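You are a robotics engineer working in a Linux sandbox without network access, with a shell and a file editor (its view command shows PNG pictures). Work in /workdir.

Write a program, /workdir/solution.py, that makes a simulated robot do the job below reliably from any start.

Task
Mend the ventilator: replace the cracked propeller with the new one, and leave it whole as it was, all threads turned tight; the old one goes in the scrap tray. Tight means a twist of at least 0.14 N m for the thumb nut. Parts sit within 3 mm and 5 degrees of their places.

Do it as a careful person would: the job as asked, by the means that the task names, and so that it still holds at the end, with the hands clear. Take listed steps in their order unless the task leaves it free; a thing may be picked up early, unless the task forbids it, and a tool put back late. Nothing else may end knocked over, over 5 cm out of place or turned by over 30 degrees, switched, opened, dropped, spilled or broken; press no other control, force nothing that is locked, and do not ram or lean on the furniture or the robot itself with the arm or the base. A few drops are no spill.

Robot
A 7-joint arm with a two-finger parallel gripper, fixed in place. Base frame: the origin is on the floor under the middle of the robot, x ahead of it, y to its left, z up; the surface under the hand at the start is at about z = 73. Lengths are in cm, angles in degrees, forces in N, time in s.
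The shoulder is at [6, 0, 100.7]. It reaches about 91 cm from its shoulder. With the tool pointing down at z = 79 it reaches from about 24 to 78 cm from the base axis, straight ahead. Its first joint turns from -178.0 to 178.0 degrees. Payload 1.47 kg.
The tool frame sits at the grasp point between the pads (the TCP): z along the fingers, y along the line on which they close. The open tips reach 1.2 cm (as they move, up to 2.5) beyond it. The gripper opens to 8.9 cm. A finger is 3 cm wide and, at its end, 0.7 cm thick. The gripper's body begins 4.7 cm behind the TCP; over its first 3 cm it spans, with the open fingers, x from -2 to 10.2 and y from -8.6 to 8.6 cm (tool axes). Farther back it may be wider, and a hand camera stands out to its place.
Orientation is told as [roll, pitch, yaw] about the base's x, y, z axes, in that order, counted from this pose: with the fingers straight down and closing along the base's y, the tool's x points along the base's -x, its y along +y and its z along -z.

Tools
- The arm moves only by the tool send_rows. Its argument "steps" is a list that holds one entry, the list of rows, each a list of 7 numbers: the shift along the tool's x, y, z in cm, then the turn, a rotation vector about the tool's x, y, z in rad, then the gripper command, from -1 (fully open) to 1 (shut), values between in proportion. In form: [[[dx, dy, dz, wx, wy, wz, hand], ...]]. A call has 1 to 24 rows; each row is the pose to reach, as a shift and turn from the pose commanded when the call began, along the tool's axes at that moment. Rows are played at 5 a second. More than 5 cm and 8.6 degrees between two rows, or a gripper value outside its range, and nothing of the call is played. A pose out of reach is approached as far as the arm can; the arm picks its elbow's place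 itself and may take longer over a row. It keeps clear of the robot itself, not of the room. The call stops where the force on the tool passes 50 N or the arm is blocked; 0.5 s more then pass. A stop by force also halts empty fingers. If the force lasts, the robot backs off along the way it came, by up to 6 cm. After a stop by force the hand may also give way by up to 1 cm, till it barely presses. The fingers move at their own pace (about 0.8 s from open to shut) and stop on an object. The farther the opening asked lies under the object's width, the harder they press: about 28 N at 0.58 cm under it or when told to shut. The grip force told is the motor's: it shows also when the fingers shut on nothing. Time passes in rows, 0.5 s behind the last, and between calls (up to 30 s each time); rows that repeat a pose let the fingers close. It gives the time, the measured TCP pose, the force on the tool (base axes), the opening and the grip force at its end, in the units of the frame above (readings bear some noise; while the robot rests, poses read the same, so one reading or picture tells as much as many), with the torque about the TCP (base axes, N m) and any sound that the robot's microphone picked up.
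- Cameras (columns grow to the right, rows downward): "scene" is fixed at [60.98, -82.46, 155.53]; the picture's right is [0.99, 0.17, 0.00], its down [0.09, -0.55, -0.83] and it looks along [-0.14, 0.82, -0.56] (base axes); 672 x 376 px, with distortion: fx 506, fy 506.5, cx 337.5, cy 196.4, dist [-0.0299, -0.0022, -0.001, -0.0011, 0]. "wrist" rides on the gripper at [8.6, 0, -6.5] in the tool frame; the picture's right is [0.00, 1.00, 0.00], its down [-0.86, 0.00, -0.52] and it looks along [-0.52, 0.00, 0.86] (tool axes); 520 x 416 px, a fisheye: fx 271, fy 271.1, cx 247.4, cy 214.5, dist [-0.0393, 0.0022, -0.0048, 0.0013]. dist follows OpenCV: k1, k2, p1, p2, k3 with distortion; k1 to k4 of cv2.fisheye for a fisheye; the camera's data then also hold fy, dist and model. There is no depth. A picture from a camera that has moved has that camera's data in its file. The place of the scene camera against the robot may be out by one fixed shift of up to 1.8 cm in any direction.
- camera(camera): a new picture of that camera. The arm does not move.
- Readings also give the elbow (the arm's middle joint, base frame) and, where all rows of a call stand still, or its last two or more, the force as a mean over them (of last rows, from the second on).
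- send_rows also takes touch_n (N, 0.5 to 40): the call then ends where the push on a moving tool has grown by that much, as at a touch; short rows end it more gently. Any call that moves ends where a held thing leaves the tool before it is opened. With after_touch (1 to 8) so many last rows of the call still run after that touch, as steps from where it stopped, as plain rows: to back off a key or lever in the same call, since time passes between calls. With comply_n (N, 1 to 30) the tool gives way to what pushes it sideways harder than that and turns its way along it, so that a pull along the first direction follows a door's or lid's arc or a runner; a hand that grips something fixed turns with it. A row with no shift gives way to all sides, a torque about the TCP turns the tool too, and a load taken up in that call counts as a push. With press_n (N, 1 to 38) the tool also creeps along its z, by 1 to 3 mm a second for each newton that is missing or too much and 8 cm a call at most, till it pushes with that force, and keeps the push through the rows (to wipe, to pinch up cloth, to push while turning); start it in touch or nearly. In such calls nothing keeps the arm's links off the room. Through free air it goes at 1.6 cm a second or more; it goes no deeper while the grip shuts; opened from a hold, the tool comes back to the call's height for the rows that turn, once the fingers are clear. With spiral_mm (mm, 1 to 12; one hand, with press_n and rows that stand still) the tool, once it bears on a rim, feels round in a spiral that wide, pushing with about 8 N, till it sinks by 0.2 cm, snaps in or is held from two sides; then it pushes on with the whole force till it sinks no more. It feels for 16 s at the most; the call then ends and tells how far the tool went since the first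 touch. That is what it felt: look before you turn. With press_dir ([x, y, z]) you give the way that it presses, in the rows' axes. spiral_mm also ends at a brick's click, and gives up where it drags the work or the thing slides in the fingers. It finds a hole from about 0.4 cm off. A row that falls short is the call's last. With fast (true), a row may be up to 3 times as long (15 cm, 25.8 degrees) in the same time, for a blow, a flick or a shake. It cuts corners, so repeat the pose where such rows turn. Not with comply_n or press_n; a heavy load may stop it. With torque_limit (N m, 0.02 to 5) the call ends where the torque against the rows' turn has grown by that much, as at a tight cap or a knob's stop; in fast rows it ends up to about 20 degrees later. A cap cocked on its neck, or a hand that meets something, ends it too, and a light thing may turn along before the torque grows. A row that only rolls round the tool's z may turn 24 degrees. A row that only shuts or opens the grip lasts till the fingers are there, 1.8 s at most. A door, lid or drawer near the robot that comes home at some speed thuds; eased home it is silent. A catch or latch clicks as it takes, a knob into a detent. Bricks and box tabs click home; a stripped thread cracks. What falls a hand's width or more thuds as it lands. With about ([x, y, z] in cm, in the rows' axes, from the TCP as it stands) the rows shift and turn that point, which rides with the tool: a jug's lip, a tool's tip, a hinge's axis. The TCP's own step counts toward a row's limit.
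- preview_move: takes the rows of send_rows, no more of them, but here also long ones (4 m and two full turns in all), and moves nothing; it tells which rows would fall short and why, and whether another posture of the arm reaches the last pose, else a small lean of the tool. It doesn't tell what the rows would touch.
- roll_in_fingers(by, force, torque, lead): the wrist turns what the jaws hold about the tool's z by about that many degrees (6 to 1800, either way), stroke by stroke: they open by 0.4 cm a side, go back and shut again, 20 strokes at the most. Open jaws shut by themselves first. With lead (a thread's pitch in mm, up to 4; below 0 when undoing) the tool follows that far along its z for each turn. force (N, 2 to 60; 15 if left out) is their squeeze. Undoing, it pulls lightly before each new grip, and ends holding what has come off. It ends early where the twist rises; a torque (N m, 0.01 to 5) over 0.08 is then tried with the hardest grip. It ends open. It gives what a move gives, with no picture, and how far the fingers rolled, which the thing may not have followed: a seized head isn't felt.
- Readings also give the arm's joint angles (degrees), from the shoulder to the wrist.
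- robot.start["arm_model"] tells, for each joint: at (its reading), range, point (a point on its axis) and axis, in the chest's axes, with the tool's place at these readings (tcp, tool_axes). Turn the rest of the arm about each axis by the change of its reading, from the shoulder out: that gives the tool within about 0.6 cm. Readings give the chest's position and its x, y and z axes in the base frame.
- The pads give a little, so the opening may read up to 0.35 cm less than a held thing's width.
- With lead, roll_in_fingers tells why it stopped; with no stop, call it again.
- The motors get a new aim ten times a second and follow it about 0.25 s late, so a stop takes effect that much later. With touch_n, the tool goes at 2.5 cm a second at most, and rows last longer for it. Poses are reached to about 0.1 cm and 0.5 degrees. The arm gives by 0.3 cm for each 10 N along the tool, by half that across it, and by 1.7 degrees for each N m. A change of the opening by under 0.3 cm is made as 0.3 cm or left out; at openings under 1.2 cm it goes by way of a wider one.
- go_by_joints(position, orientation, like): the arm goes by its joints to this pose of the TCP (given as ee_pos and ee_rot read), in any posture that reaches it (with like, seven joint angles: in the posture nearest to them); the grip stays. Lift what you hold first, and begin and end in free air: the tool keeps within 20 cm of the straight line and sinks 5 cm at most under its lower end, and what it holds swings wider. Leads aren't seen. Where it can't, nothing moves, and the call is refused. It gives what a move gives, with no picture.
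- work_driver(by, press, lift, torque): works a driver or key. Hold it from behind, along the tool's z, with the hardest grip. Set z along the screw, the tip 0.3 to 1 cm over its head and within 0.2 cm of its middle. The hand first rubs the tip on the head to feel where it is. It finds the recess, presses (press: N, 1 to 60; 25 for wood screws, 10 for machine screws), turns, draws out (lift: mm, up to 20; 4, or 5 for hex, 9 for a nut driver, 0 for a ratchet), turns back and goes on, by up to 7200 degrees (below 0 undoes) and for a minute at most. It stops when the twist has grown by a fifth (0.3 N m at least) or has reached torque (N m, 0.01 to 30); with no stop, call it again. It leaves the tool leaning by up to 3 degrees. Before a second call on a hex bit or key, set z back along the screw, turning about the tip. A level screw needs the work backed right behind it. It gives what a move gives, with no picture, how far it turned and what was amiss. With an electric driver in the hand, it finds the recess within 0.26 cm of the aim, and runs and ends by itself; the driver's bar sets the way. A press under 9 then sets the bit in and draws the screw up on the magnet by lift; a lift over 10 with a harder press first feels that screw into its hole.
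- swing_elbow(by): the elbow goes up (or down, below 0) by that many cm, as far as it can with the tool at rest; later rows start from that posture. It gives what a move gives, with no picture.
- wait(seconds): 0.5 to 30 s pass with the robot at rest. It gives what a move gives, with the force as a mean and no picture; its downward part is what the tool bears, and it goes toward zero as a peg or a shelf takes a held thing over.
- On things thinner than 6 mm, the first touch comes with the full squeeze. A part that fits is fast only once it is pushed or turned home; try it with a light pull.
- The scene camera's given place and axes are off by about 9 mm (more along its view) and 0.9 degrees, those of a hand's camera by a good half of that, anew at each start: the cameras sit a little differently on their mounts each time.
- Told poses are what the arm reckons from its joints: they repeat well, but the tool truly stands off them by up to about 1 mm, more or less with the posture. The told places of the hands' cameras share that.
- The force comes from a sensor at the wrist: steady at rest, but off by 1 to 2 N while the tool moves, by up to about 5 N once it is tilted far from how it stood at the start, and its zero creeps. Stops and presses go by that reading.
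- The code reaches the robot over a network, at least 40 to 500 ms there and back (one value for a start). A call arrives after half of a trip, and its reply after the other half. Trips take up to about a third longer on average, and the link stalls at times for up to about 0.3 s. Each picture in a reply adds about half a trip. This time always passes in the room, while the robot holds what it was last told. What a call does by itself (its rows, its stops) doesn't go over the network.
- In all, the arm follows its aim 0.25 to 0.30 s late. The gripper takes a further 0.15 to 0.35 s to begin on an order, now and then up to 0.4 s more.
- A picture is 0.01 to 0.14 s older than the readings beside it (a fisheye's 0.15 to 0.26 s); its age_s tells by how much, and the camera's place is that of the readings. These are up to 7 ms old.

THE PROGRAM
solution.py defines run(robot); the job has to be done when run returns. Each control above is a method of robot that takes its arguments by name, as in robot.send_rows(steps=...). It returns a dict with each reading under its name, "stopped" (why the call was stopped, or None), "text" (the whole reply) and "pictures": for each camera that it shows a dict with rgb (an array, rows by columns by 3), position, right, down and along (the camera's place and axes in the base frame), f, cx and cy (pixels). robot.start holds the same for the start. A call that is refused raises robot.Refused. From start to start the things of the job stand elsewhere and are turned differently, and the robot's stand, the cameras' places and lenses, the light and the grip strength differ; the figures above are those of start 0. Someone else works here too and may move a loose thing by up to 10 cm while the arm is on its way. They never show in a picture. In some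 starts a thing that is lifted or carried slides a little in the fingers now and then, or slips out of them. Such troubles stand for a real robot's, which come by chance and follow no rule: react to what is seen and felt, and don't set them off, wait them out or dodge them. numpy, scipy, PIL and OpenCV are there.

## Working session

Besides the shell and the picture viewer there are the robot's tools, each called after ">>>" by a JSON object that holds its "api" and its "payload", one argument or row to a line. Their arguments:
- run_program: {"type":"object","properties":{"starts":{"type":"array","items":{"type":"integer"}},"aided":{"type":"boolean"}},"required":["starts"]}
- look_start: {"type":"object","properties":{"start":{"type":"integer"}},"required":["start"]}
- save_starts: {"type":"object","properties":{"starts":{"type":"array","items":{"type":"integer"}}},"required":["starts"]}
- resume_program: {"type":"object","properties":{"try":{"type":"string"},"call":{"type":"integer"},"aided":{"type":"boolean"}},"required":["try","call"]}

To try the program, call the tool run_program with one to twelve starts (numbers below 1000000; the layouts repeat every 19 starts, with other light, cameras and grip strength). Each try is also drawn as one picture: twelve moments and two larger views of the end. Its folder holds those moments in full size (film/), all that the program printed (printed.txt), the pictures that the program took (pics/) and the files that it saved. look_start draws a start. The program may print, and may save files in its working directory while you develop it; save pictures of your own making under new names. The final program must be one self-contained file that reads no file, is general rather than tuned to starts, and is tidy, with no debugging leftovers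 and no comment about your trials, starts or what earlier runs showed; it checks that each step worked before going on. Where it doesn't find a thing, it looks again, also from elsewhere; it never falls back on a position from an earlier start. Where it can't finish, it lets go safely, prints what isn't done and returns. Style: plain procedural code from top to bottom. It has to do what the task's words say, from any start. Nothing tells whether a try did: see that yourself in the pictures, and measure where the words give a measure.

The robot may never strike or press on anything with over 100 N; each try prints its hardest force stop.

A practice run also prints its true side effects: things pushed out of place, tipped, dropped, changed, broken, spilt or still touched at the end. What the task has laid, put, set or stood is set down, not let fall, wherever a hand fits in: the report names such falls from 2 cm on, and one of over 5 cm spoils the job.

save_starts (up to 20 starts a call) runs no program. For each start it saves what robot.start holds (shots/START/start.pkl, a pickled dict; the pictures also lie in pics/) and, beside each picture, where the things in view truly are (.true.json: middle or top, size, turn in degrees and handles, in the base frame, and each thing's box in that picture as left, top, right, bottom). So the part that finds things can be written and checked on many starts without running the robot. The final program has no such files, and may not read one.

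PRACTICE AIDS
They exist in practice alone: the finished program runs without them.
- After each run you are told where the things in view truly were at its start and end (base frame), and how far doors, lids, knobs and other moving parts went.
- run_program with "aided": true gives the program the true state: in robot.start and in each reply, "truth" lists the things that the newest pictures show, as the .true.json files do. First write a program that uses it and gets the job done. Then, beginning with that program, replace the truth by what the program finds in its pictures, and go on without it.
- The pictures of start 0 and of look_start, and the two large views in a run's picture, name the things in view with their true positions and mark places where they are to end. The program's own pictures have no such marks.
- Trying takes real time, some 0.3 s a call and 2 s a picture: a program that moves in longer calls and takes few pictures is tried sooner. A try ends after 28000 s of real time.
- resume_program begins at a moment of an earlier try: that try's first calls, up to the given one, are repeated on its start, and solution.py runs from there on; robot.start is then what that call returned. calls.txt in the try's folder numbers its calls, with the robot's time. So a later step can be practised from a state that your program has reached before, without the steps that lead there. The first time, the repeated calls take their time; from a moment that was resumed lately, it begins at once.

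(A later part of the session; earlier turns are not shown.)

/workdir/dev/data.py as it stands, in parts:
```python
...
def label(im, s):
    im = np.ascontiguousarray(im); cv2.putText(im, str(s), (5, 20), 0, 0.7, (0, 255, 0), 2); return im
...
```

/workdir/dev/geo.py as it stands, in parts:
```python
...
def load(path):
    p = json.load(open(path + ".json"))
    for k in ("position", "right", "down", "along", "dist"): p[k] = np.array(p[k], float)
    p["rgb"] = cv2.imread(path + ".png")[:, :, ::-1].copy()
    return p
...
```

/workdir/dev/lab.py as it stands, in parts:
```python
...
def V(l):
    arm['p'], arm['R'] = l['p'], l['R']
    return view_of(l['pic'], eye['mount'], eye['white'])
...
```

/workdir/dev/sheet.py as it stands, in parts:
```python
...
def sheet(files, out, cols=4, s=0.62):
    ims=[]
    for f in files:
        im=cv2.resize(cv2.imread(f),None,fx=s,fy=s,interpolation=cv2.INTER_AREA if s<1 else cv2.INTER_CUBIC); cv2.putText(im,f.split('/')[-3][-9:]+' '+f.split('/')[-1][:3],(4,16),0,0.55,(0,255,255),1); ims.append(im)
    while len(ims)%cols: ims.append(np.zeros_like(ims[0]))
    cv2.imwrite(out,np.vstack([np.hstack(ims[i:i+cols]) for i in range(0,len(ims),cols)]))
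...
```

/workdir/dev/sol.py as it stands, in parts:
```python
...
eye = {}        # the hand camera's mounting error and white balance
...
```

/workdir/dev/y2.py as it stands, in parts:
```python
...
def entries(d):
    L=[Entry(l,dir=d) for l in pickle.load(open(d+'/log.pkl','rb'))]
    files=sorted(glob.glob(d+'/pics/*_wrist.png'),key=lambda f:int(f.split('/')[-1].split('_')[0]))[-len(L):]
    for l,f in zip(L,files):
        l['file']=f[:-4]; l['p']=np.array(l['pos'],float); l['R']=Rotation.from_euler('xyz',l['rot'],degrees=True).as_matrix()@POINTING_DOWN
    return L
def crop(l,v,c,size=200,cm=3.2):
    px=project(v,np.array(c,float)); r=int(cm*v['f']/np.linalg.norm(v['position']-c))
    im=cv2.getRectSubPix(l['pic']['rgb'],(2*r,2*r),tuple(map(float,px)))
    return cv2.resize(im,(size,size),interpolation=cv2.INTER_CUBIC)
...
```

```bash
cd /workdir; cat dev/ts.sh; sh dev/ts.sh 065_start154 285 330; echo; sh dev/ts.sh 065_start151 535 572
```

```text
#!/bin/sh
awk -v a=$2 -v b=$3 '$1>=a && $1<=b' /workdir/runs/$1/trace.txt | grep -v "wait {" | sed -e 's/remove_nut\///; s/put_nut_on\///; s/_test\///; s/handle_nut\///; s/handle\///; s/step\///; s/take\///; s/the force on the tool changed.*/TOUCH/' | sed -E 's/CAM.*(thumb[^;]*).*/CAM \1/; s/CAM (ventilator|new|wire|cracked).*/CAM -/; s/ e[0-9]+ j7=([-0-9.]+) J\[[^]]*\]b[-0-9]+/ j\1/; s/ T\[[^]]*\]//; s/ t[0-9.]+ / /' | tr -d "'" | cut -c1-${4:-190}
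285 there_and_back/travel/move  {n: 7, d: [19.92, -3.0, 0.07]} -> [47.48, 25.05, 93.88] [0.0, -0.3, -5.0] F[0.3, -0.1, -0.6] g4.39 j-141.5 heard: thud
287 there_and_back/travel/move CAM thumb [56.1, 24.3, 74.0] 48.0 0
288 let_go/set_fingers/stay  {n: 1, d: [0.0, 0.0, 0.0]} -> [47.53, 25.05, 93.9] [0.1, -0.2, -5.1] F[0.34, -0.06, -0.64] g4.8 j-141.5 
289 let_go/move  {n: 4, d: [-0.01, 0.0, -2.5]} -> [47.5, 25.06, 96.41] [0.1, -0.2, -5.1] F[0.4, 0.2, -0.8] g4.8 j-142.2 
290 approach/set_fingers/stay  {n: 1, d: [0.0, 0.0, 0.0]} -> [47.49, 25.06, 96.39] [0.1, -0.2, -5.1] F[0.34, 0.17, -0.83] g4.8 j-142.2 
291 approach/travel/move  {n: 8, d: [0.02, -0.02, 2.39]} -> [47.48, 25.08, 93.94] [-0.1, -0.2, -60.0] F[0.1, 0.1, -0.3] g4.8 j-86.6 
292 approach/locate_housing/search/travel/move  {n: 3, d: [5.4, -1.9, -0.08]} -> [43.18, 28.8, 94.06] [0.0, -0.2, -60.0] F[0.1, 0.0, -0.7] g4.8 j-81.1 
294 approach/locate_housing/search/look CAM thumb [56.1, 24.3, 74.0] 48.0 0
295 approach/locate/search/travel/move  {n: 3, d: [-5.4, 1.85, 0.08]} -> [47.5, 25.03, 93.96] [-0.1, 0.4, -60.0] F[0.0, 0.1, -0.3] g4.8 j-87.3 
297 approach/locate/search/look CAM thumb [56.1, 24.3, 74.0] 48.0 0
298 approach/locate/search/travel/move  {n: 10, d: [0.01, -0.0, -0.02]} -> [47.49, 25.03, 94.03] [-0.1, 0.0, 11.1] F[0.2, 0.4, -0.6] g4.8 j-157.7 
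300 approach/locate/search/look CAM thumb [56.1, 24.3, 74.0] 48.0 0
301 approach/locate/search/travel/move  {n: 21, d: [-0.0, 0.02, 0.04]} -> [47.48, 25.07, 94.02] [0.2, 0.1, -148.7] F[0.3, 0.0, -0.5] g4.8 j1.7 
302 approach/locate/search/travel/move  {n: 4, d: [-0.01, 0.02, 0.02]} -> [47.5, 25.07, 94.02] [0.1, 0.2, -168.9] F[-0.1, -0.1, -0.6] g4.8 j21.6 
304 approach/locate/search/look CAM thumb [56.1, 24.3, 74.0] 48.0 0
305 approach/locate/search/travel/move  {n: 3, d: [8.22, 2.46, 0.05]} -> [56.03, 24.13, 93.88] [-0.1, -0.3, -169.1] F[0.4, 0.2, -0.2] g4.8 j19.3 
307 approach/locate/search/look CAM thumb [56.1, 24.3, 74.0] 48.0 0
308 approach/fetch_nut_from_foot/travel/move  {n: 5, d: [4.29, 2.48, -0.13]} -> [60.71, 22.57, 94.01] [-0.1, -0.2, 160.3] F[0.1, 0.0, -0.6] g4.8 j45.7 
309 approach/fetch_nut_from_foot/move  {touch_n: 4, n: 24, d: [0.04, 0.08, 11.0]} -> [60.72, 22.52, 83.01] [-0.2, -27.9, 160.5] F[-0.2, 0.1, -0.1] g4.8 j37.6 
310 approach/fetch_nut_from_foot/move  {touch_n: 4, n: 3, d: [0.4, 0.02, 0.82]} -> [60.65, 22.52, 82.1] [0.4, -27.8, 159.8] F[-0.6, 0.3, 0.1] g4.8 j38.1 
311 approach/fetch_nut_from_foot/move  {touch_n: 3, n: 24, d: [-1.01, -0.02, 6.52]} -> [56.97, 23.85, 76.82] [-0.2, -27.9, 160.6] F[-0.4, 0.3, -0.3] g4.8 j37.0 
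312 approach/fetch_nut_from_foot/move  {touch_n: 3, n: 5, d: [-0.15, 0.0, 0.89]} -> [56.43, 24.01, 76.14] [-0.1, -28.4, 160.5] F[-0.3, 0.2, -0.5] g4.8 j37.1 
313 approach/fetch_nut_from_foot/pinch_nut/set_fingers/stay  {n: 1, d: [0.0, 0.0, 0.0]} -> [56.39, 24.03, 76.13] [-0.1, -28.4, 160.0] F[-0.15, 0.16, -0.35] g2.95 j37.4 
314 approach/fetch_nut_from_foot/move  {n: 9, d: [1.17, -0.06, -7.42]} -> [60.7, 22.51, 82.08] [0.4, -28.1, 160.3] F[-0.5, 0.1, -0.6] g2.95 j37.6 
315 park/set_down/travel/rise/move  {n: 6, d: [-5.61, 0.07, -10.51]} -> [60.62, 22.52, 94.04] [-0.2, -27.8, 160.6] F[-0.6, 0.2, -0.1] g2.95 j40.6 
316 fetch_nut_from_foot/park/set_down/travel/move  {n: 20, d: [4.98, 9.45, -2.61]} -> [60.7, 21.55, 93.96] [-0.1, -27.5, 173.5] F[0.0, 0.2, -0.7] g2.95 j29.3 out of reach, approached as far 
317 fetch_nut_from_foot/park/set_down/travel/move  {n: 18, d: [2.79, 9.51, -1.51]} -> [60.61, 21.32, 93.94] [-0.5, -27.3, 176.1] F[-1.0, 0.0, -0.1] g2.95 j26.7 out of reach, approached as fa
318 fetch_nut_from_foot/park/set_down/travel/move  {n: 18, d: [2.47, 9.4, -1.42]} -> [60.5, 21.04, 93.84] [-0.4, -27.6, 179.0] F[-0.6, 0.0, -0.4] g2.95 j23.8 out of reach, approached as far 
319 withdraw/park/set_down/travel/move  {n: 17, d: [2.08, 9.25, -1.33]} -> [60.36, 20.81, 93.85] [-0.5, -27.5, -178.2] F[-0.6, -0.4, -0.3] g2.95 j20.6 out of reach, approached as far as the 
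320 withdraw/park/set_down/travel/move  {n: 17, d: [1.82, 9.13, -1.19]} -> [60.24, 20.35, 93.7] [-0.1, -27.4, -173.1] F[-0.6, 0.0, -0.5] g2.95 j15.4 out of reach, approached as far as the ar
321 withdraw/park/set_down/travel/move  {n: 17, d: [1.17, 8.85, -0.96]} -> [62.75, 11.77, 93.99] [-0.2, -27.6, -49.8] F[0.4, -0.7, -1.4] g2.95 j-89.9 
322 withdraw/park/set_down/move  {n: 6, d: [6.24, 0.04, 12.02]} -> [62.84, 11.7, 80.47] [0.3, 0.0, -50.0] F[0.1, -0.2, -0.3] g2.95 j-112.2 
323 withdraw/park/set_down/move  {touch_n: 2.5, n: 8, d: [0.07, -0.04, 3.02]} -> [62.8, 11.78, 77.43] [0.1, 0.1, -50.0] F[0.1, -0.2, -0.2] g2.95 j-111.5 
324 withdraw/park/set_down/move  {touch_n: 2.5, n: 15, d: [-0.02, -0.05, 2.68]} -> [62.8, 11.82, 76.64] [0.1, 0.1, -50.0] F[0.0, 0.0, -0.1] g2.95 j-111.3 stopped in row 7: TOUCH
325 withdraw/park/set_down/move  {touch_n: 2.5, n: 11, d: [-0.05, -0.08, 1.89]} -> [62.8, 11.82, 76.64] [0.1, 0.1, -50.0] F[0.0, -0.1, -0.2] g2.95 j-111.3 stopped in row 3: TOUCH
326 withdraw/park/set_down/move  {touch_n: 2.5, n: 11, d: [-0.05, -0.08, 1.89]} -> [62.79, 11.81, 76.64] [0.1, 0.1, -50.0] F[-0.1, -0.3, -0.1] g2.95 j-111.3 stopped in row 3: TOUCH
327 park/set_down/let_go/set_fingers/stay  {n: 1, d: [0.0, 0.0, 0.0]} -> [62.79, 11.75, 76.66] [0.1, 0.1, -50.0] F[0.13, -0.04, -0.3] g4.75 j-111.3 
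328 withdraw/park/set_down/let_go/move  {n: 4, d: [0.0, 0.0, -2.5]} -> [62.77, 11.74, 79.15] [0.1, 0.1, -50.0] F[0.4, -0.3, -0.9] g4.75 j-111.8 
329 park/set_down/let_go/rise/move  {n: 7, d: [0.03, 0.03, -14.85]} -> [62.84, 11.9, 94.02] [-0.3, -0.1, -50.0] F[0.3, 0.2, -0.7] g4.75 j-113.7 
330 withdraw/move  {n: 7, d: [7.57, -14.26, -14.92]} -> [47.04, 8.55, 108.91] [0.2, -0.1, -78.2] F[0.4, 0.0, -0.6] g4.75 j-92.5 

536 approach/locate/search/look CAM thumb [61.7, 34.3, 74.5] -3.0 90
537 approach/locate/search/travel/move  {n: 10, d: [-0.0, -0.04, 0.0]} -> [54.49, 47.81, 94.02] [0.0, -0.1, 24.3] F[0.6, -0.2, -0.5] g4.75 j-151.9 
539 approach/locate/search/look CAM thumb [61.7, 34.3, 74.5] -3.0 90
540 approach/locate/search/travel/move  {n: 21, d: [0.02, -0.05, 0.01]} -> [54.45, 47.71, 93.91] [-0.1, -0.3, -135.5] F[0.8, 0.0, 0.1] g4.75 j0.8 
541 approach/locate/search/travel/move  {n: 4, d: [0.05, -0.01, -0.09]} -> [54.5, 47.74, 94.05] [0.2, 0.1, -155.4] F[0.5, -0.3, -0.4] g4.75 j19.9 
543 approach/locate/search/look CAM thumb [61.7, 34.3, 74.5] -3.0 90
544 approach/locate/search/travel/move  {n: 5, d: [0.99, 15.56, 0.13]} -> [61.89, 33.95, 94.0] [0.0, 0.1, -155.6] F[0.5, 0.2, 0.1] g4.75 j5.3 
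546 approach/locate/search/look CAM thumb [61.7, 34.3, 74.5] -3.0 90
547 approach/fetch_nut_from_foot/travel/move  {n: 12, d: [0.42, 4.76, -0.01]} -> [64.23, 29.82, 94.04] [-0.2, -0.1, 118.7] F[0.7, -0.1, -0.2] g4.75 j82.2 
548 approach/fetch_nut_from_foot/move  {touch_n: 4, n: 23, d: [0.02, 0.03, 11.0]} -> [64.22, 29.78, 82.98] [0.5, -27.7, 118.9] F[1.8, -1.5, 0.5] g4.75 j65.0 
549 approach/fetch_nut_from_foot/move  {touch_n: 4, n: 3, d: [0.39, -0.04, 0.79]} -> [64.17, 29.87, 82.09] [0.0, -28.3, 118.7] F[0.9, -1.1, 0.3] g4.75 j64.3 
550 approach/fetch_nut_from_foot/move  {touch_n: 3, n: 23, d: [-0.93, -0.02, 6.53]} -> [62.34, 33.29, 76.86] [-0.4, -27.8, 119.0] F[1.3, -1.4, 0.6] g4.75 j63.1 
551 approach/fetch_nut_from_foot/move  {touch_n: 3, n: 5, d: [-0.13, 0.01, 0.93]} -> [62.07, 33.8, 76.04] [0.2, -27.9, 118.7] F[1.5, -1.5, 0.6] g4.75 j63.5 
552 approach/fetch_nut_from_foot/pinch_nut/set_fingers/stay  {n: 1, d: [0.0, 0.0, 0.0]} -> [62.08, 33.79, 76.07] [0.2, -27.9, 118.7] F[1.61, -1.55, 0.84] g3.32 j63.5 
553 approach/fetch_nut_from_foot/move  {n: 9, d: [1.17, 0.04, -7.44]} -> [64.25, 29.68, 82.1] [0.0, -28.4, 119.2] F[1.2, -1.1, -0.1] g3.32 j63.3 
554 park/set_down/travel/rise/move  {n: 6, d: [-5.66, 0.0, -10.47]} -> [64.21, 29.82, 93.99] [-0.2, -28.3, 119.1] F[1.5, -1.5, 0.4] g3.32 j70.6 
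555 fetch_nut_from_foot/park/set_down/travel/move  {n: 21, d: [1.42, 4.72, -0.79]} -> [63.73, 29.29, 93.91] [0.0, -28.1, 139.5] F[1.5, -1.7, -0.1] g3.32 j61.1 out of reach, approached as far
556 fetch_nut_from_foot/park/set_down/travel/move  {n: 21, d: [-0.15, 4.92, -0.01]} -> [63.64, 29.29, 93.94] [0.0, -28.1, 140.0] F[1.6, -1.7, -0.2] g3.32 j61.1 out of reach, approached as fa
557 fetch_nut_from_foot/park/set_down/travel/move  {n: 21, d: [-0.12, 4.88, 0.01]} -> [63.55, 29.26, 93.91] [0.0, -28.1, 140.7] F[1.9, -1.9, -0.2] g3.32 j60.5 out of reach, approached as far
558 fetch_nut_from_foot/park/set_down/travel/move  {n: 21, d: [-0.15, 4.83, -0.01]} -> [63.49, 29.12, 93.91] [0.0, -28.0, 141.2] F[1.5, -1.9, 0.0] g3.32 j60.0 out of reach, approached as far
559 fetch_nut_from_foot/park/set_down/travel/move  {n: 21, d: [-0.22, 4.71, 0.03]} -> [63.35, 29.12, 93.87] [-0.1, -28.0, 142.2] F[1.7, -2.1, -0.3] g3.32 j59.1 out of reach, approached as fa
560 fetch_nut_from_foot/park/set_down/travel/move  {n: 21, d: [-0.23, 4.66, -0.02]} -> [63.27, 29.07, 93.82] [-0.1, -28.0, 142.7] F[1.6, -1.7, -0.1] g3.32 j58.8 out of reach, approached as f
561 fetch_nut_from_foot/park/set_down/travel/move  {n: 21, d: [-0.26, 4.59, -0.05]} -> [63.17, 28.97, 93.72] [-0.2, -28.0, 143.7] F[1.7, -1.8, -0.3] g3.32 j57.9 out of reach, approached as f
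562 fetch_nut_from_foot/park/set_down/travel/move  {n: 21, d: [-0.35, 4.49, -0.11]} -> [63.05, 28.95, 93.73] [-0.2, -28.0, 144.2] F[1.7, -1.8, -0.5] g3.32 j57.5 out of reach, approached as f
563 fetch_nut_from_foot/park/set_down/travel/move  {n: 21, d: [-0.32, 4.42, -0.12]} -> [63.03, 28.94, 93.73] [-0.3, -27.9, 144.7] F[1.9, -2.1, -0.1] g3.32 j57.1 out of reach, approached as f
564 withdraw/park/set_down/travel/move  {n: 21, d: [-0.35, 4.41, -0.11]} -> [62.99, 28.9, 93.68] [-0.4, -27.9, 145.2] F[1.8, -1.8, -0.4] g3.32 j57.1 out of reach, approached as far as the ar
565 withdraw/park/set_down/travel/move  {n: 21, d: [-0.39, 4.37, -0.14]} -> [62.81, 28.82, 93.65] [-0.3, -27.9, 146.2] F[1.9, -2.3, -0.5] g3.32 j55.8 out of reach, approached as far as the a
566 withdraw/park/set_down/travel/move  {n: 21, d: [-0.39, 4.24, -0.17]} -> [62.82, 28.77, 93.72] [-0.5, -27.8, 146.7] F[1.8, -1.9, -0.6] g3.32 j55.4 out of reach, approached as far as the a
567 withdraw/park/set_down/travel/move  {n: 21, d: [-0.43, 4.22, -0.1]} -> [62.62, 28.7, 93.57] [-0.5, -27.9, 147.7] F[1.5, -2.2, -0.8] g3.32 j55.1 out of reach, approached as far as the arm
568 withdraw/park/set_down/travel/move  {n: 21, d: [-0.45, 4.08, -0.23]} -> [62.51, 28.69, 93.64] [-0.6, -27.8, 148.7] F[1.8, -1.6, -0.4] g3.32 j54.5 out of reach, approached as far as the a
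569 withdraw/park/set_down/travel/move  {n: 21, d: [-0.42, 4.04, -0.19]} -> [62.37, 28.65, 93.56] [-0.4, -27.5, 149.8] F[1.4, -2.4, -0.6] g3.32 j53.8 out of reach, approached as far as the a
570 withdraw/park/set_down/travel/move  {n: 21, d: [-0.44, 3.97, -0.25]} -> [62.2, 28.62, 93.56] [-0.5, -27.5, 150.8] F[1.9, -2.2, -0.6] g3.32 j53.1 out of reach, approached as far as the ar
571 withdraw/park/set_down/travel/move  {n: 21, d: [-0.4, 3.88, -0.28]} -> [62.09, 28.57, 93.57] [-0.5, -27.4, 151.8] F[2.0, -1.7, -0.8] g3.32 j52.4 out of reach, approached as far as the ar
572 withdraw/park/set_down/travel/move  {n: 21, d: [-0.39, 3.81, -0.28]} -> [61.97, 28.52, 93.41] [-0.6, -27.4, 152.8] F[2.0, -2.0, -0.2] g3.32 j51.4 out of reach, approached as far as the a
```

View /workdir/runs/065_start154/film.png

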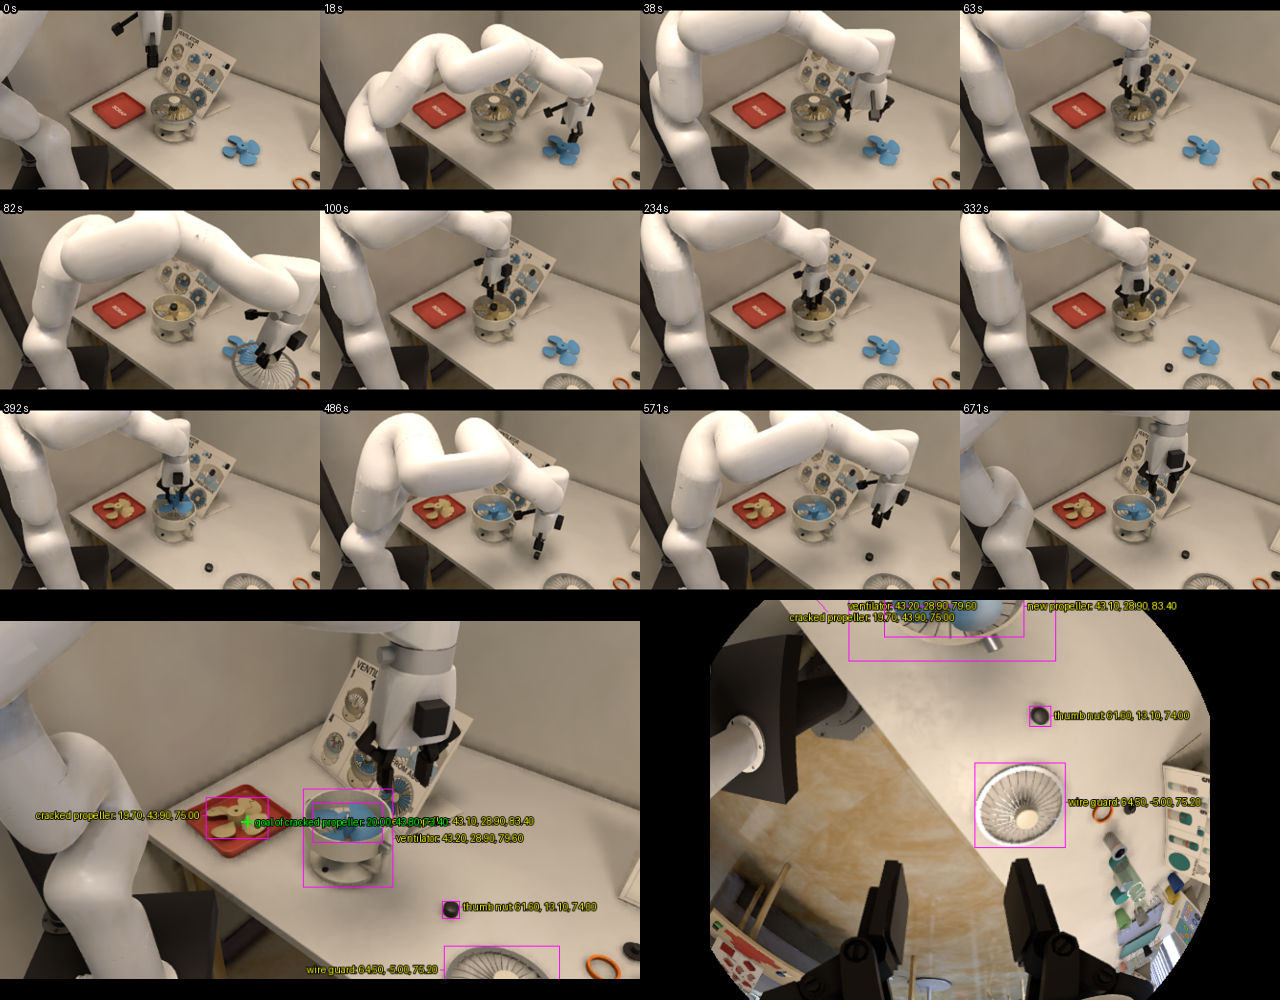

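```bash
cd /workdir; sh dev/ts.sh 065_start155 495 545 170; echo; sh dev/ts.sh 065_start139 215 262 170
```

```text
496 approach/look CAM thumb [61.4, 7.2, 74.0] -42.0 0
497 approach/move  {touch_n: 8, n: 10, d: [-0.05, -0.06, 4.19]} -> [61.37, 7.22, 78.71] [-0.1, 0.0, -54.9] F[0.5, 0.5, -0.3] g4.75 j-118.7 
499 approach/look CAM thumb [61.4, 7.2, 74.0] -42.0 0
500 approach/move  {touch_n: 3, n: 7, d: [-0.01, 0.05, 2.78]} -> [61.41, 7.23, 76.0] [0.0, 0.0, -55.4] F[0.7, 0.5, -0.3] g4.75 j-118.2 
502 approach/look CAM thumb [61.4, 7.2, 74.0] -42.0 0
503 squeeze/set_fingers/stay  {n: 1, d: [0.0, 0.0, 0.0]} -> [61.41, 7.24, 76.02] [0.0, 0.0, -55.4] F[0.62, 0.35, -0.32] g2.95 j-118.2 
504 move  {touch_n: 6, n: 4, d: [0.0, 0.0, -1.43]} -> [61.5, 7.31, 77.41] [0.0, 0.0, -55.4] F[0.5, 0.4, -0.5] g2.95 j-118.0 
505 rise/move  {n: 8, d: [0.0, -0.0, -16.59]} -> [61.4, 7.3, 94.06] [0.0, 0.0, -55.4] F[0.4, 0.5, -0.6] g2.95 j-117.3 
506 there_and_back/travel/move  {n: 6, d: [16.74, 5.38, 0.04]} -> [56.4, 24.09, 93.98] [-0.1, -0.2, -15.5] F[0.9, 0.3, -0.7] g4.45 j-136.2 heard: thud
508 there_and_back/travel/move CAM 
509 there_and_back/travel/move CAM 
510 let_go/set_fingers/stay  {n: 1, d: [0.0, 0.0, 0.0]} -> [56.36, 24.07, 93.94] [0.0, -0.2, -15.6] F[0.64, 0.44, -0.43] g4.75 j-136.2 
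511 let_go/move  {n: 4, d: [-0.01, 0.0, -2.5]} -> [56.35, 24.07, 96.51] [0.0, -0.2, -15.6] F[0.6, 0.3, -0.7] g4.75 j-136.4 
512 approach/set_fingers/stay  {n: 1, d: [0.0, 0.0, 0.0]} -> [56.35, 24.07, 96.47] [0.0, -0.2, -15.6] F[0.58, 0.26, -0.57] g4.75 j-136.4 
513 approach/travel/move  {n: 8, d: [-0.03, 0.03, 2.47]} -> [56.41, 24.11, 93.94] [-0.4, 0.3, -64.8] F[0.4, 0.2, -0.3] g4.72 j-89.4 
514 approach/locate_housing/search/travel/move  {n: 3, d: [8.76, 1.22, -0.02]} -> [53.76, 32.56, 94.01] [0.1, -0.3, -64.8] F[0.5, 0.5, -0.5] g4.75 j-79.3 
516 approach/locate_housing/search/look CAM 
517 approach/locate/search/travel/move  {n: 3, d: [-8.81, -1.24, 0.05]} -> [56.42, 24.06, 93.98] [0.1, -0.2, -64.8] F[0.5, 0.4, -0.4] g4.75 j-88.7 
519 approach/locate/search/look CAM 
520 approach/locate/search/travel/move  {n: 10, d: [0.04, -0.0, -0.03]} -> [56.38, 24.1, 94.0] [0.2, 0.0, 5.4] F[0.5, 0.3, -0.2] g4.75 j-157.0 
522 approach/locate/search/look CAM 
523 approach/locate/search/travel/move  {n: 21, d: [-0.01, -0.0, -0.0]} -> [56.41, 24.08, 94.08] [-0.2, -0.3, -154.7] F[0.6, 0.0, -0.4] g4.75 j-1.6 
524 approach/locate/search/travel/move  {n: 4, d: [-0.0, -0.01, 0.08]} -> [56.41, 24.09, 93.97] [0.1, 0.0, -174.3] F[0.5, 0.5, -0.4] g4.75 j17.8 
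526 approach/locate/search/look CAM 
527 approach/locate/search/travel/move  {n: 2, d: [2.07, -0.56, -0.03]} -> [58.41, 24.92, 93.95] [0.1, 0.1, -174.3] F[0.7, 0.1, -0.5] g4.72 j17.4 
529 approach/locate/search/look CAM 
530 approach/fetch_nut_from_foot/travel/move  {n: 10, d: [2.19, 5.33, -0.04]} -> [61.1, 19.77, 94.01] [-0.1, -0.1, 119.9] F[0.5, 0.2, -0.5] g4.75 j73.5 
531 approach/fetch_nut_from_foot/move  {touch_n: 4, n: 23, d: [-0.02, -0.0, 11.0]} -> [61.1, 19.82, 83.05] [0.2, -27.9, 119.9] F[1.1, 0.5, 0.0] g4.75 j52.4 
532 approach/fetch_nut_from_foot/move  {touch_n: 4, n: 3, d: [0.44, -0.0, 0.84]} -> [61.07, 19.83, 82.04] [-0.2, -27.9, 120.2] F[1.0, 0.3, 0.1] g4.75 j51.5 
533 approach/fetch_nut_from_foot/move  {touch_n: 3, n: 23, d: [-1.05, -0.0, 6.52]} -> [59.7, 22.21, 78.21] [-0.2, -27.9, 120.1] F[1.0, 0.2, -0.5] g4.72 j50.9 stopped in r
534 approach/fetch_nut_from_foot/pinch_nut/set_fingers/stay  {n: 1, d: [0.0, 0.0, 0.0]} -> [59.66, 22.32, 78.33] [-0.2, -27.9, 120.1] F[1.09, 0.42, -0.16] g1.25 j51.0 
535 approach/fetch_nut_from_foot/move  {n: 6, d: [0.78, -0.01, -4.68]} -> [61.1, 19.78, 82.1] [0.2, -28.4, 119.9] F[1.3, 0.5, -0.4] g1.25 j51.8 
536 let_go/set_fingers/stay  {n: 1, d: [0.0, 0.0, 0.0]} -> [61.09, 19.79, 82.09] [0.2, -28.4, 119.9] F[1.17, 0.58, -0.36] g4.85 j51.8 
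537 let_go/move  {n: 4, d: [-1.19, 0.01, -2.2]} -> [61.09, 19.82, 84.52] [0.1, -28.4, 119.9] F[1.3, 0.5, 0.0] g4.85 j53.2 
538 let_go/rise/move  {n: 5, d: [-4.51, 0.01, -8.34]} -> [61.08, 19.83, 94.12] [-0.2, 0.3, 119.9] F[0.6, 0.3, -0.3] g4.85 j74.4 
539 approach/set_fingers/stay  {n: 1, d: [0.0, 0.0, 0.0]} -> [61.09, 19.83, 94.1] [-0.2, 0.2, 119.9] F[0.48, 0.28, -0.53] g4.85 j74.4 
540 approach/travel/move  {n: 2, d: [0.05, 0.02, 0.1]} -> [61.11, 19.79, 93.94] [0.3, 0.1, 125.1] F[0.4, 0.4, -0.4] g4.85 j69.4 
542 approach/locate/search/look CAM 
543 approach/locate/search/travel/move  {n: 3, d: [-5.72, -0.72, -0.06]} -> [58.37, 24.87, 93.99] [-0.3, -0.2, 125.0] F[0.5, 0.5, -0.6] g4.85 j75.4 
545 approach/locate/search/look CAM 

215 approach/move  {touch_n: 8, n: 23, d: [-0.11, -0.11, 11.0]} -> [52.38, 16.68, 83.04] [-0.1, -0.2, -40.0] F[-0.3, -0.5, 0.9] g4.76 j-118.9 
216 approach/move  {touch_n: 8, n: 2, d: [0.03, 0.04, 0.09]} -> [52.4, 16.69, 82.93] [0.2, 0.2, -40.0] F[-0.5, -0.3, 0.7] g4.76 j-119.6 
218 approach/look CAM thumb [52.4, 16.8, 74.0] 41.0 180
219 approach/move  {touch_n: 8, n: 10, d: [0.0, -0.04, 4.19]} -> [52.39, 16.72, 78.76] [-0.1, -0.2, -40.0] F[-0.4, -0.3, 1.0] g4.76 j-119.5 
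221 approach/look CAM thumb [52.4, 16.8, 74.0] 41.0 180
222 approach/move  {touch_n: 3, n: 7, d: [-0.02, -0.01, 2.8]} -> [52.4, 16.7, 75.95] [0.2, 0.2, -40.1] F[-0.3, -0.4, 1.0] g4.76 j-120.1 
224 approach/look CAM thumb [52.4, 16.8, 74.0] 41.0 180
225 squeeze/set_fingers/stay  {n: 1, d: [0.0, 0.0, 0.0]} -> [52.4, 16.7, 75.96] [0.2, 0.2, -40.0] F[-0.34, -0.24, 1.04] g2.95 j-120.1 
226 move  {touch_n: 6, n: 4, d: [0.01, 0.01, -1.49]} -> [52.39, 16.71, 77.41] [-0.1, -0.2, -40.0] F[-0.3, -0.2, 0.8] g2.95 j-119.3 
227 rise/move  {n: 8, d: [-0.06, -0.03, -16.59]} -> [52.37, 16.75, 94.02] [-0.1, -0.2, -40.0] F[-0.2, -0.2, 0.9] g2.95 j-119.7 
228 park/set_down/travel/move  {n: 17, d: [-7.94, 6.13, 0.04]} -> [56.59, 16.53, 94.06] [-0.1, 0.2, -91.5] F[-0.4, -0.1, 1.1] g1.96 j-70.8 heard: thud | stopped in row 7:
229 let_go/set_fingers/stay  {n: 1, d: [0.0, 0.0, 0.0]} -> [56.59, 16.53, 94.04] [-0.1, 0.1, -91.4] F[-0.34, -0.21, 0.92] g4.76 j-70.9 
230 let_go/move  {n: 4, d: [0.0, -0.0, -2.5]} -> [56.54, 16.51, 96.58] [-0.1, 0.1, -91.4] F[-0.2, -0.3, 0.9] g4.76 j-70.8 
231 approach/set_fingers/stay  {n: 1, d: [0.0, 0.0, 0.0]} -> [56.54, 16.51, 96.55] [-0.1, 0.1, -91.4] F[-0.14, -0.3, 0.98] g4.76 j-70.8 
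232 approach/travel/move  {n: 8, d: [0.02, 0.05, 2.55]} -> [56.65, 16.53, 93.97] [0.2, 0.0, -40.0] F[-0.5, -0.5, 0.9] g4.76 j-121.4 
234 approach/locate/search/look CAM thumb [53.6, 30.0, 74.0] -12.0 0
235 approach/locate/search/travel/move  {n: 5, d: [11.0, 8.32, 0.01]} -> [53.6, 30.01, 94.0] [0.2, 0.0, -40.0] F[-0.4, -0.3, 1.2] g4.76 j-105.5 
237 approach/locate/search/look CAM thumb [53.6, 30.0, 74.0] -12.0 0
238 approach/locate/search/travel/move  {n: 8, d: [0.01, -0.02, 0.01]} -> [53.59, 29.96, 93.99] [-0.3, 0.0, 12.2] F[-0.3, -0.4, 1.1] g4.76 j-155.6 
240 approach/locate/search/look CAM thumb [53.6, 30.0, 74.0] -12.0 0
241 approach/fetch_nut_from_foot/travel/move  {n: 21, d: [0.39, -3.03, 0.02]} -> [53.85, 26.93, 94.02] [-0.3, -0.3, -148.0] F[-0.5, -0.4, 1.0] g4.76 j-3.8 
242 approach/fetch_nut_from_foot/travel/move  {n: 16, d: [-1.04, 2.0, 0.01]} -> [54.0, 24.66, 93.97] [0.0, 0.1, 94.9] F[-0.5, -0.3, 1.1] g4.76 j109.0 
243 approach/fetch_nut_from_foot/move  {touch_n: 4, n: 23, d: [-0.04, -0.03, 11.0]} -> [54.12, 24.7, 83.0] [-0.2, -27.8, 94.9] F[-0.5, -0.4, 1.2] g4.76 j70.2 
244 approach/fetch_nut_from_foot/move  {touch_n: 4, n: 3, d: [0.43, 0.1, 0.79]} -> [53.96, 24.67, 82.1] [-0.1, -28.3, 94.9] F[-0.5, -0.2, 1.2] g4.76 j68.6 
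245 approach/fetch_nut_from_foot/move  {touch_n: 3, n: 23, d: [-0.99, -0.05, 6.53]} -> [53.7, 28.64, 76.79] [-0.1, -27.8, 94.9] F[-0.2, -0.3, 1.3] g4.76 j67.1 
246 approach/fetch_nut_from_foot/move  {touch_n: 3, n: 4, d: [-0.14, 0.01, 0.86]} -> [53.61, 29.21, 76.12] [0.0, -28.3, 94.8] F[-0.3, -0.2, 1.3] g4.76 j66.4 
247 approach/fetch_nut_from_foot/pinch_nut/set_fingers/stay  {n: 1, d: [0.0, 0.0, 0.0]} -> [53.61, 29.21, 76.13] [0.0, -28.3, 94.8] F[-0.36, -0.31, 1.29] g2.95 j66.4 
248 approach/fetch_nut_from_foot/move  {n: 9, d: [1.17, -0.04, -7.41]} -> [54.13, 24.66, 82.07] [0.3, -27.8, 94.6] F[-0.2, -0.3, 1.3] g2.95 j69.8 
249 park/set_down/travel/rise/move  {n: 6, d: [-5.56, 0.06, -10.55]} -> [54.1, 24.61, 94.01] [0.1, -27.8, 94.6] F[-0.3, -0.3, 1.0] g2.95 j82.2 
250 fetch_nut_from_foot/park/set_down/travel/move  {n: 21, d: [5.72, -5.52, -3.02]} -> [60.09, 18.73, 94.06] [0.0, -27.8, -105.2] F[-0.4, -0.4, 1.2] g2.95 j-44.9 
251 fetch_nut_from_foot/park/set_down/travel/move  {n: 9, d: [-1.48, 2.85, 0.85]} -> [62.23, 16.5, 93.97] [0.1, -27.7, -49.6] F[-0.6, -0.6, 1.2] g1.27 j-86.5 heard: thud 
252 let_go/set_fingers/stay  {n: 1, d: [0.0, 0.0, 0.0]} -> [62.21, 16.52, 93.97] [0.1, -27.7, -49.6] F[-0.48, -0.36, 1.27] g4.76 j-86.4 heard: thud
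253 let_go/move  {n: 4, d: [-1.16, 0.0, -2.21]} -> [62.17, 16.49, 96.47] [0.1, -27.7, -49.6] F[-0.3, -0.5, 1.2] g4.76 j-88.4 
254 approach/set_fingers/stay  {n: 1, d: [0.0, 0.0, 0.0]} -> [62.17, 16.49, 96.48] [0.1, -27.7, -49.6] F[-0.3, -0.44, 1.2] g4.76 j-88.4 
255 approach/travel/move  {n: 5, d: [1.13, 0.05, 2.21]} -> [62.3, 16.49, 94.07] [0.0, 0.3, -44.7] F[-0.4, -0.2, 1.3] g4.76 j-116.1 
257 approach/locate/search/look CAM thumb [24.9, -10.5, 1.0] -36.0 0
258 approach/locate/search/travel/move  {n: 7, d: [0.05, -0.04, 0.07]} -> [62.2, 16.5, 93.93] [-0.3, -0.2, -3.8] F[-0.4, -0.4, 1.2] g4.76 j-154.8 
260 approach/locate/search/look CAM thumb [24.9, -10.5, 1.0] -36.0 0
261 approach/locate/search/travel/move  {n: 21, d: [-0.02, -0.01, -0.05]} -> [62.21, 16.53, 93.96] [-0.1, -0.3, -163.8] F[-0.5, -0.1, 1.3] g4.76 j-1.1 
262 approach/locate/search/travel/move  {n: 4, d: [0.01, 0.03, -0.04]} -> [62.25, 16.51, 93.97] [-0.2, 0.1, 176.3] F[-0.3, -0.2, 1.1] g4.76 j18.0 
```

```bash
cd /workdir; cat dev/y2.py; ls runs/065_start145/pics | tail -30 | tr '\n' ' '; sh dev/ts.sh 065_start145 285 322 150
```

```text
import sys; sys.path.insert(0,'/workdir/dev')
from lab import *
import glob
def entries(d):
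    L=[Entry(l,dir=d) for l in pickle.load(open(d+'/log.pkl','rb'))]
    files=sorted(glob.glob(d+'/pics/*_wrist.png'),key=lambda f:int(f.split('/')[-1].split('_')[0]))[-len(L):]
    for l,f in zip(L,files):
        l['file']=f[:-4]; l['p']=np.array(l['pos'],float); l['R']=Rotation.from_euler('xyz',l['rot'],degrees=True).as_matrix()@POINTING_DOWN
    return L
def crop(l,v,c,size=200,cm=3.2):
    px=project(v,np.array(c,float)); r=int(cm*v['f']/np.linalg.norm(v['position']-c))
    im=cv2.getRectSubPix(l['pic']['rgb'],(2*r,2*r),tuple(map(float,px)))
    return cv2.resize(im,(size,size),interpolation=cv2.INTER_CUBIC)
if __name__=='__main__':
    d='/workdir/runs/'+sys.argv[1]; st=pickle.load(open('/workdir/dev/state.pkl','rb')); eye.update(st['eye'])
    tiles=[]
    for l in entries(d):
        t=T(l,'thumb nut')
        if t: tiles.append(label(crop(l,V(l),t['centre']),f"{l['n']} {t['tilt']}"))
    sheet(tiles,7)
287_wrist.json 287_wrist.png 290_wrist.json 290_wrist.png 306_wrist.json 306_wrist.png 311_wrist.json 311_wrist.png 316_wrist.json 316_wrist.png 319_wrist.json 319_wrist.png 325_wrist.json 325_wrist.png 332_wrist.json 332_wrist.png 335_wrist.json 335_wrist.png 338_wrist.json 338_wrist.png 343_wrist.json 343_wrist.png 347_wrist.json 347_wrist.png 350_wrist.json 350_wrist.png 353_wrist.json 353_wrist.png 357_wrist.json 357_wrist.png 285 squeeze/set_fingers/stay  {n: 1, d: [0.0, 0.0, 0.0]} -> [59.51, 10.18, 75.96] [0.2, -0.4, -50.1] F[0.59, 0.26, -0.25] g3.0 j-127.9 
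286 move  {touch_n: 6, n: 4, d: [-0.01, 0.01, -1.49]} -> [59.47, 10.26, 77.48] [-0.2, 0.1, -50.1] F[0.3, -0.3, -0.9] g3.0 j-127.5 
287 rise/move  {n: 8, d: [0.03, -0.06, -16.52]} -> [59.51, 10.19, 94.04] [0.0, 0.0, -50.1] F[0.3, -0.2, -0.6] g3.0 j-122.8 
288 there_and_back/travel/move  {n: 8, d: [22.93, 3.39, 0.03]} -> [47.4, 29.99, 93.95] [-0.1, -0.2, -0.1] F[1.0, -0.6, 0.0] g4.39 j-144.0 heard: thud
290 there_and_back/travel/move CAM thumb [42.3, 26.2, 74.5] 108.0 90
291 let_go/set_fingers/stay  {n: 1, d: [0.0, 0.0, 0.0]} -> [47.37, 30.0, 93.93] [0.0, -0.1, -0.2] F[0.31, -0.42, -0.13] g4.8 j-144.0 
292 let_go/move  {n: 4, d: [-0.0, 0.0, -2.5]} -> [47.33, 29.96, 96.49] [0.0, -0.2, -0.2] F[0.5, -0.2, -0.5] g4.8 j-144.0 
293 approach/set_fingers/stay  {n: 1, d: [0.0, 0.0, 0.0]} -> [47.32, 29.96, 96.47] [0.0, -0.1, -0.2] F[0.42, -0.32, -0.32] g4.8 j-144.0 
294 approach/travel/move  {n: 8, d: [-0.08, 0.03, 2.47]} -> [47.48, 29.99, 93.97] [-0.1, -0.1, -55.0] F[0.7, 0.0, -0.5] g4.8 j-90.2 
295 approach/locate_housing/search/travel/move  {n: 3, d: [5.8, 0.27, -0.04]} -> [44.33, 34.91, 94.04] [-0.1, 0.3, -54.9] F[0.3, -0.2, -0.7] g4.8 j-83
297 approach/locate_housing/search/look CAM thumb [42.3, 26.2, 74.5] 108.0 90
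298 approach/locate/search/travel/move  {n: 3, d: [-5.76, -0.31, 0.02]} -> [47.43, 29.96, 93.92] [-0.1, -0.2, -54.9] F[0.4, -0.2, -0.4] g4.8 j-90.1 
300 approach/locate/search/look CAM thumb [42.3, 26.2, 74.5] 108.0 90
301 approach/locate/search/travel/move  {n: 10, d: [0.03, -0.02, -0.07]} -> [47.42, 30.0, 94.01] [0.3, 0.0, 16.0] F[0.0, 0.0, -0.4] g4.8 j-160.5 
303 approach/locate/search/look CAM thumb [42.3, 26.2, 74.5] 108.0 90
304 approach/locate/search/travel/move  {n: 21, d: [0.03, 0.01, 0.0]} -> [47.38, 30.03, 94.06] [0.2, 0.1, -144.0] F[0.1, -0.3, -0.5] g4.8 j-1.7 
305 approach/locate/search/travel/move  {n: 4, d: [-0.01, 0.04, 0.06]} -> [47.38, 30.02, 93.98] [0.2, 0.1, -163.9] F[0.3, -0.2, -0.5] g4.8 j18.1 
307 approach/locate/search/look CAM thumb [42.3, 26.2, 74.5] 108.0 90
308 approach/locate/search/travel/move  {n: 21, d: [0.03, 0.06, -8.91]} -> [47.33, 29.95, 102.93] [0.0, 0.2, -4.1] F[0.3, -0.2, -0.5] g4.8 j-140.3 
309 approach/locate/search/travel/move  {n: 4, d: [-0.06, 0.04, -1.07]} -> [47.43, 29.92, 103.92] [0.2, -0.2, 16.0] F[0.5, 0.1, -0.5] g4.8 j-160.4 
311 approach/locate/search/look CAM thumb [42.3, 26.2, 74.5] 108.0 90
312 approach/locate/search/travel/move  {n: 12, d: [0.0, 0.06, -0.08]} -> [47.42, 29.95, 104.03] [0.2, -0.2, -74.4] F[0.3, -0.3, -0.3] g4.8 j-69.8 
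314 approach/locate/search/look CAM thumb [42.3, 26.2, 74.5] 108.0 90
315 approach/locate/search/travel/move  {n: 12, d: [0.02, 0.02, -5.97]} -> [47.45, 30.0, 110.03] [-0.3, -0.3, -163.8] F[0.3, 0.0, -0.7] g4.8 j18.9 
317 approach/locate/search/look CAM thumb [42.3, 26.2, 74.5] 108.0 90
318 approach/locate/search/travel/move  {n: 21, d: [-0.07, -0.01, -1.75]} -> [47.44, 30.02, 111.78] [0.0, -0.1, -3.9] F[0.0, -0.2, -0.4] g4.8 j-139.6 
319 approach/locate/search/travel/move  {n: 4, d: [0.04, -0.03, -0.22]} -> [47.37, 29.96, 111.99] [0.0, -0.1, 15.9] F[0.2, -0.3, -0.5] g4.8 j-159.3 
321 approach/locate/search/look CAM thumb [42.3, 26.2, 74.5] 108.0 90
322 withdraw/move  {n: 10, d: [8.52, -3.12, 2.98]} -> [39.99, 24.69, 109.03] [0.0, -0.3, -53.9] F[0.3, -0.5, -0.1] g4.8 j-90.4 
```

```bash
cd /workdir/dev; cat lab.py | head -60; cat > z8.py <<'EOF'
from y2 import *
tiles=[]
for run,ns,c in (('065_start155',(519,522,526,529,542,545),(58.4,24.9,74.5)),('065_start145',(290,297,300,303,307,311,314,317,321),(42.3,26.2,74.5))):
    d='/workdir/runs/'+run; st=pickle.load(open(d+'/state_put_new_propeller_on.pkl','rb')); eye.update(st['eye'])
    for l in entries(d):
        if l['n'] in ns: tiles.append(label(crop(l,V(l),c,size=250,cm=7),f"{l['n']}"))
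sheet(tiles,5)
EOF
python3 z8.py
```

```text
import sys, pickle, os; sys.path.insert(0, '/workdir/dev')
import numpy as np, cv2, sol
from sol import *
from data import *
arm['shoulder'] = np.array([6, 0, 100.7])
def top_of(l, name):
    t = T(l, {'guard': 'wire guard', 'nut': 'thumb nut', 'housing': 'ventilator'}.get(name, name))
    if t is None: return None
    c = np.array(t['centre'], float)
    if name == 'housing': return at(c, RIM)
    return at(c, c[2] + PARTS[name]['height'] / 2)
_M = pickle.load(open('/workdir/dev/mcache.pkl', 'rb')) if os.path.exists('/workdir/dev/mcache.pkl') else {}
def setup(key, L):
    if key not in _M:
        white = white_of(L[0]['pic']); sights = []
        for l in L:
            if l['tag'].endswith('calibrate/look'):
                g = top_of(l, 'new propeller'); g[2] = TABLE + 3.2
                v = view_of(l['pic'], np.zeros(6), white); b = find_blue_blades(v, g, 4); bore = find_bore(v, b[0] if b else g)
                if bore is not None: sights.append((v['picture'], project(v, bore)))
        m, miss = solve_mount(sights[-10:], g); _M[key] = (m, white, miss, len(sights))
        pickle.dump(_M, open('/workdir/dev/mcache.pkl', 'wb'))
    eye['mount'], eye['white'] = _M[key][:2]
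    return _M[key]
def V(l):
    arm['p'], arm['R'] = l['p'], l['R']
    return view_of(l['pic'], eye['mount'], eye['white'])
def N(L, n): return [l for l in L if l['n'] == n][0]
```

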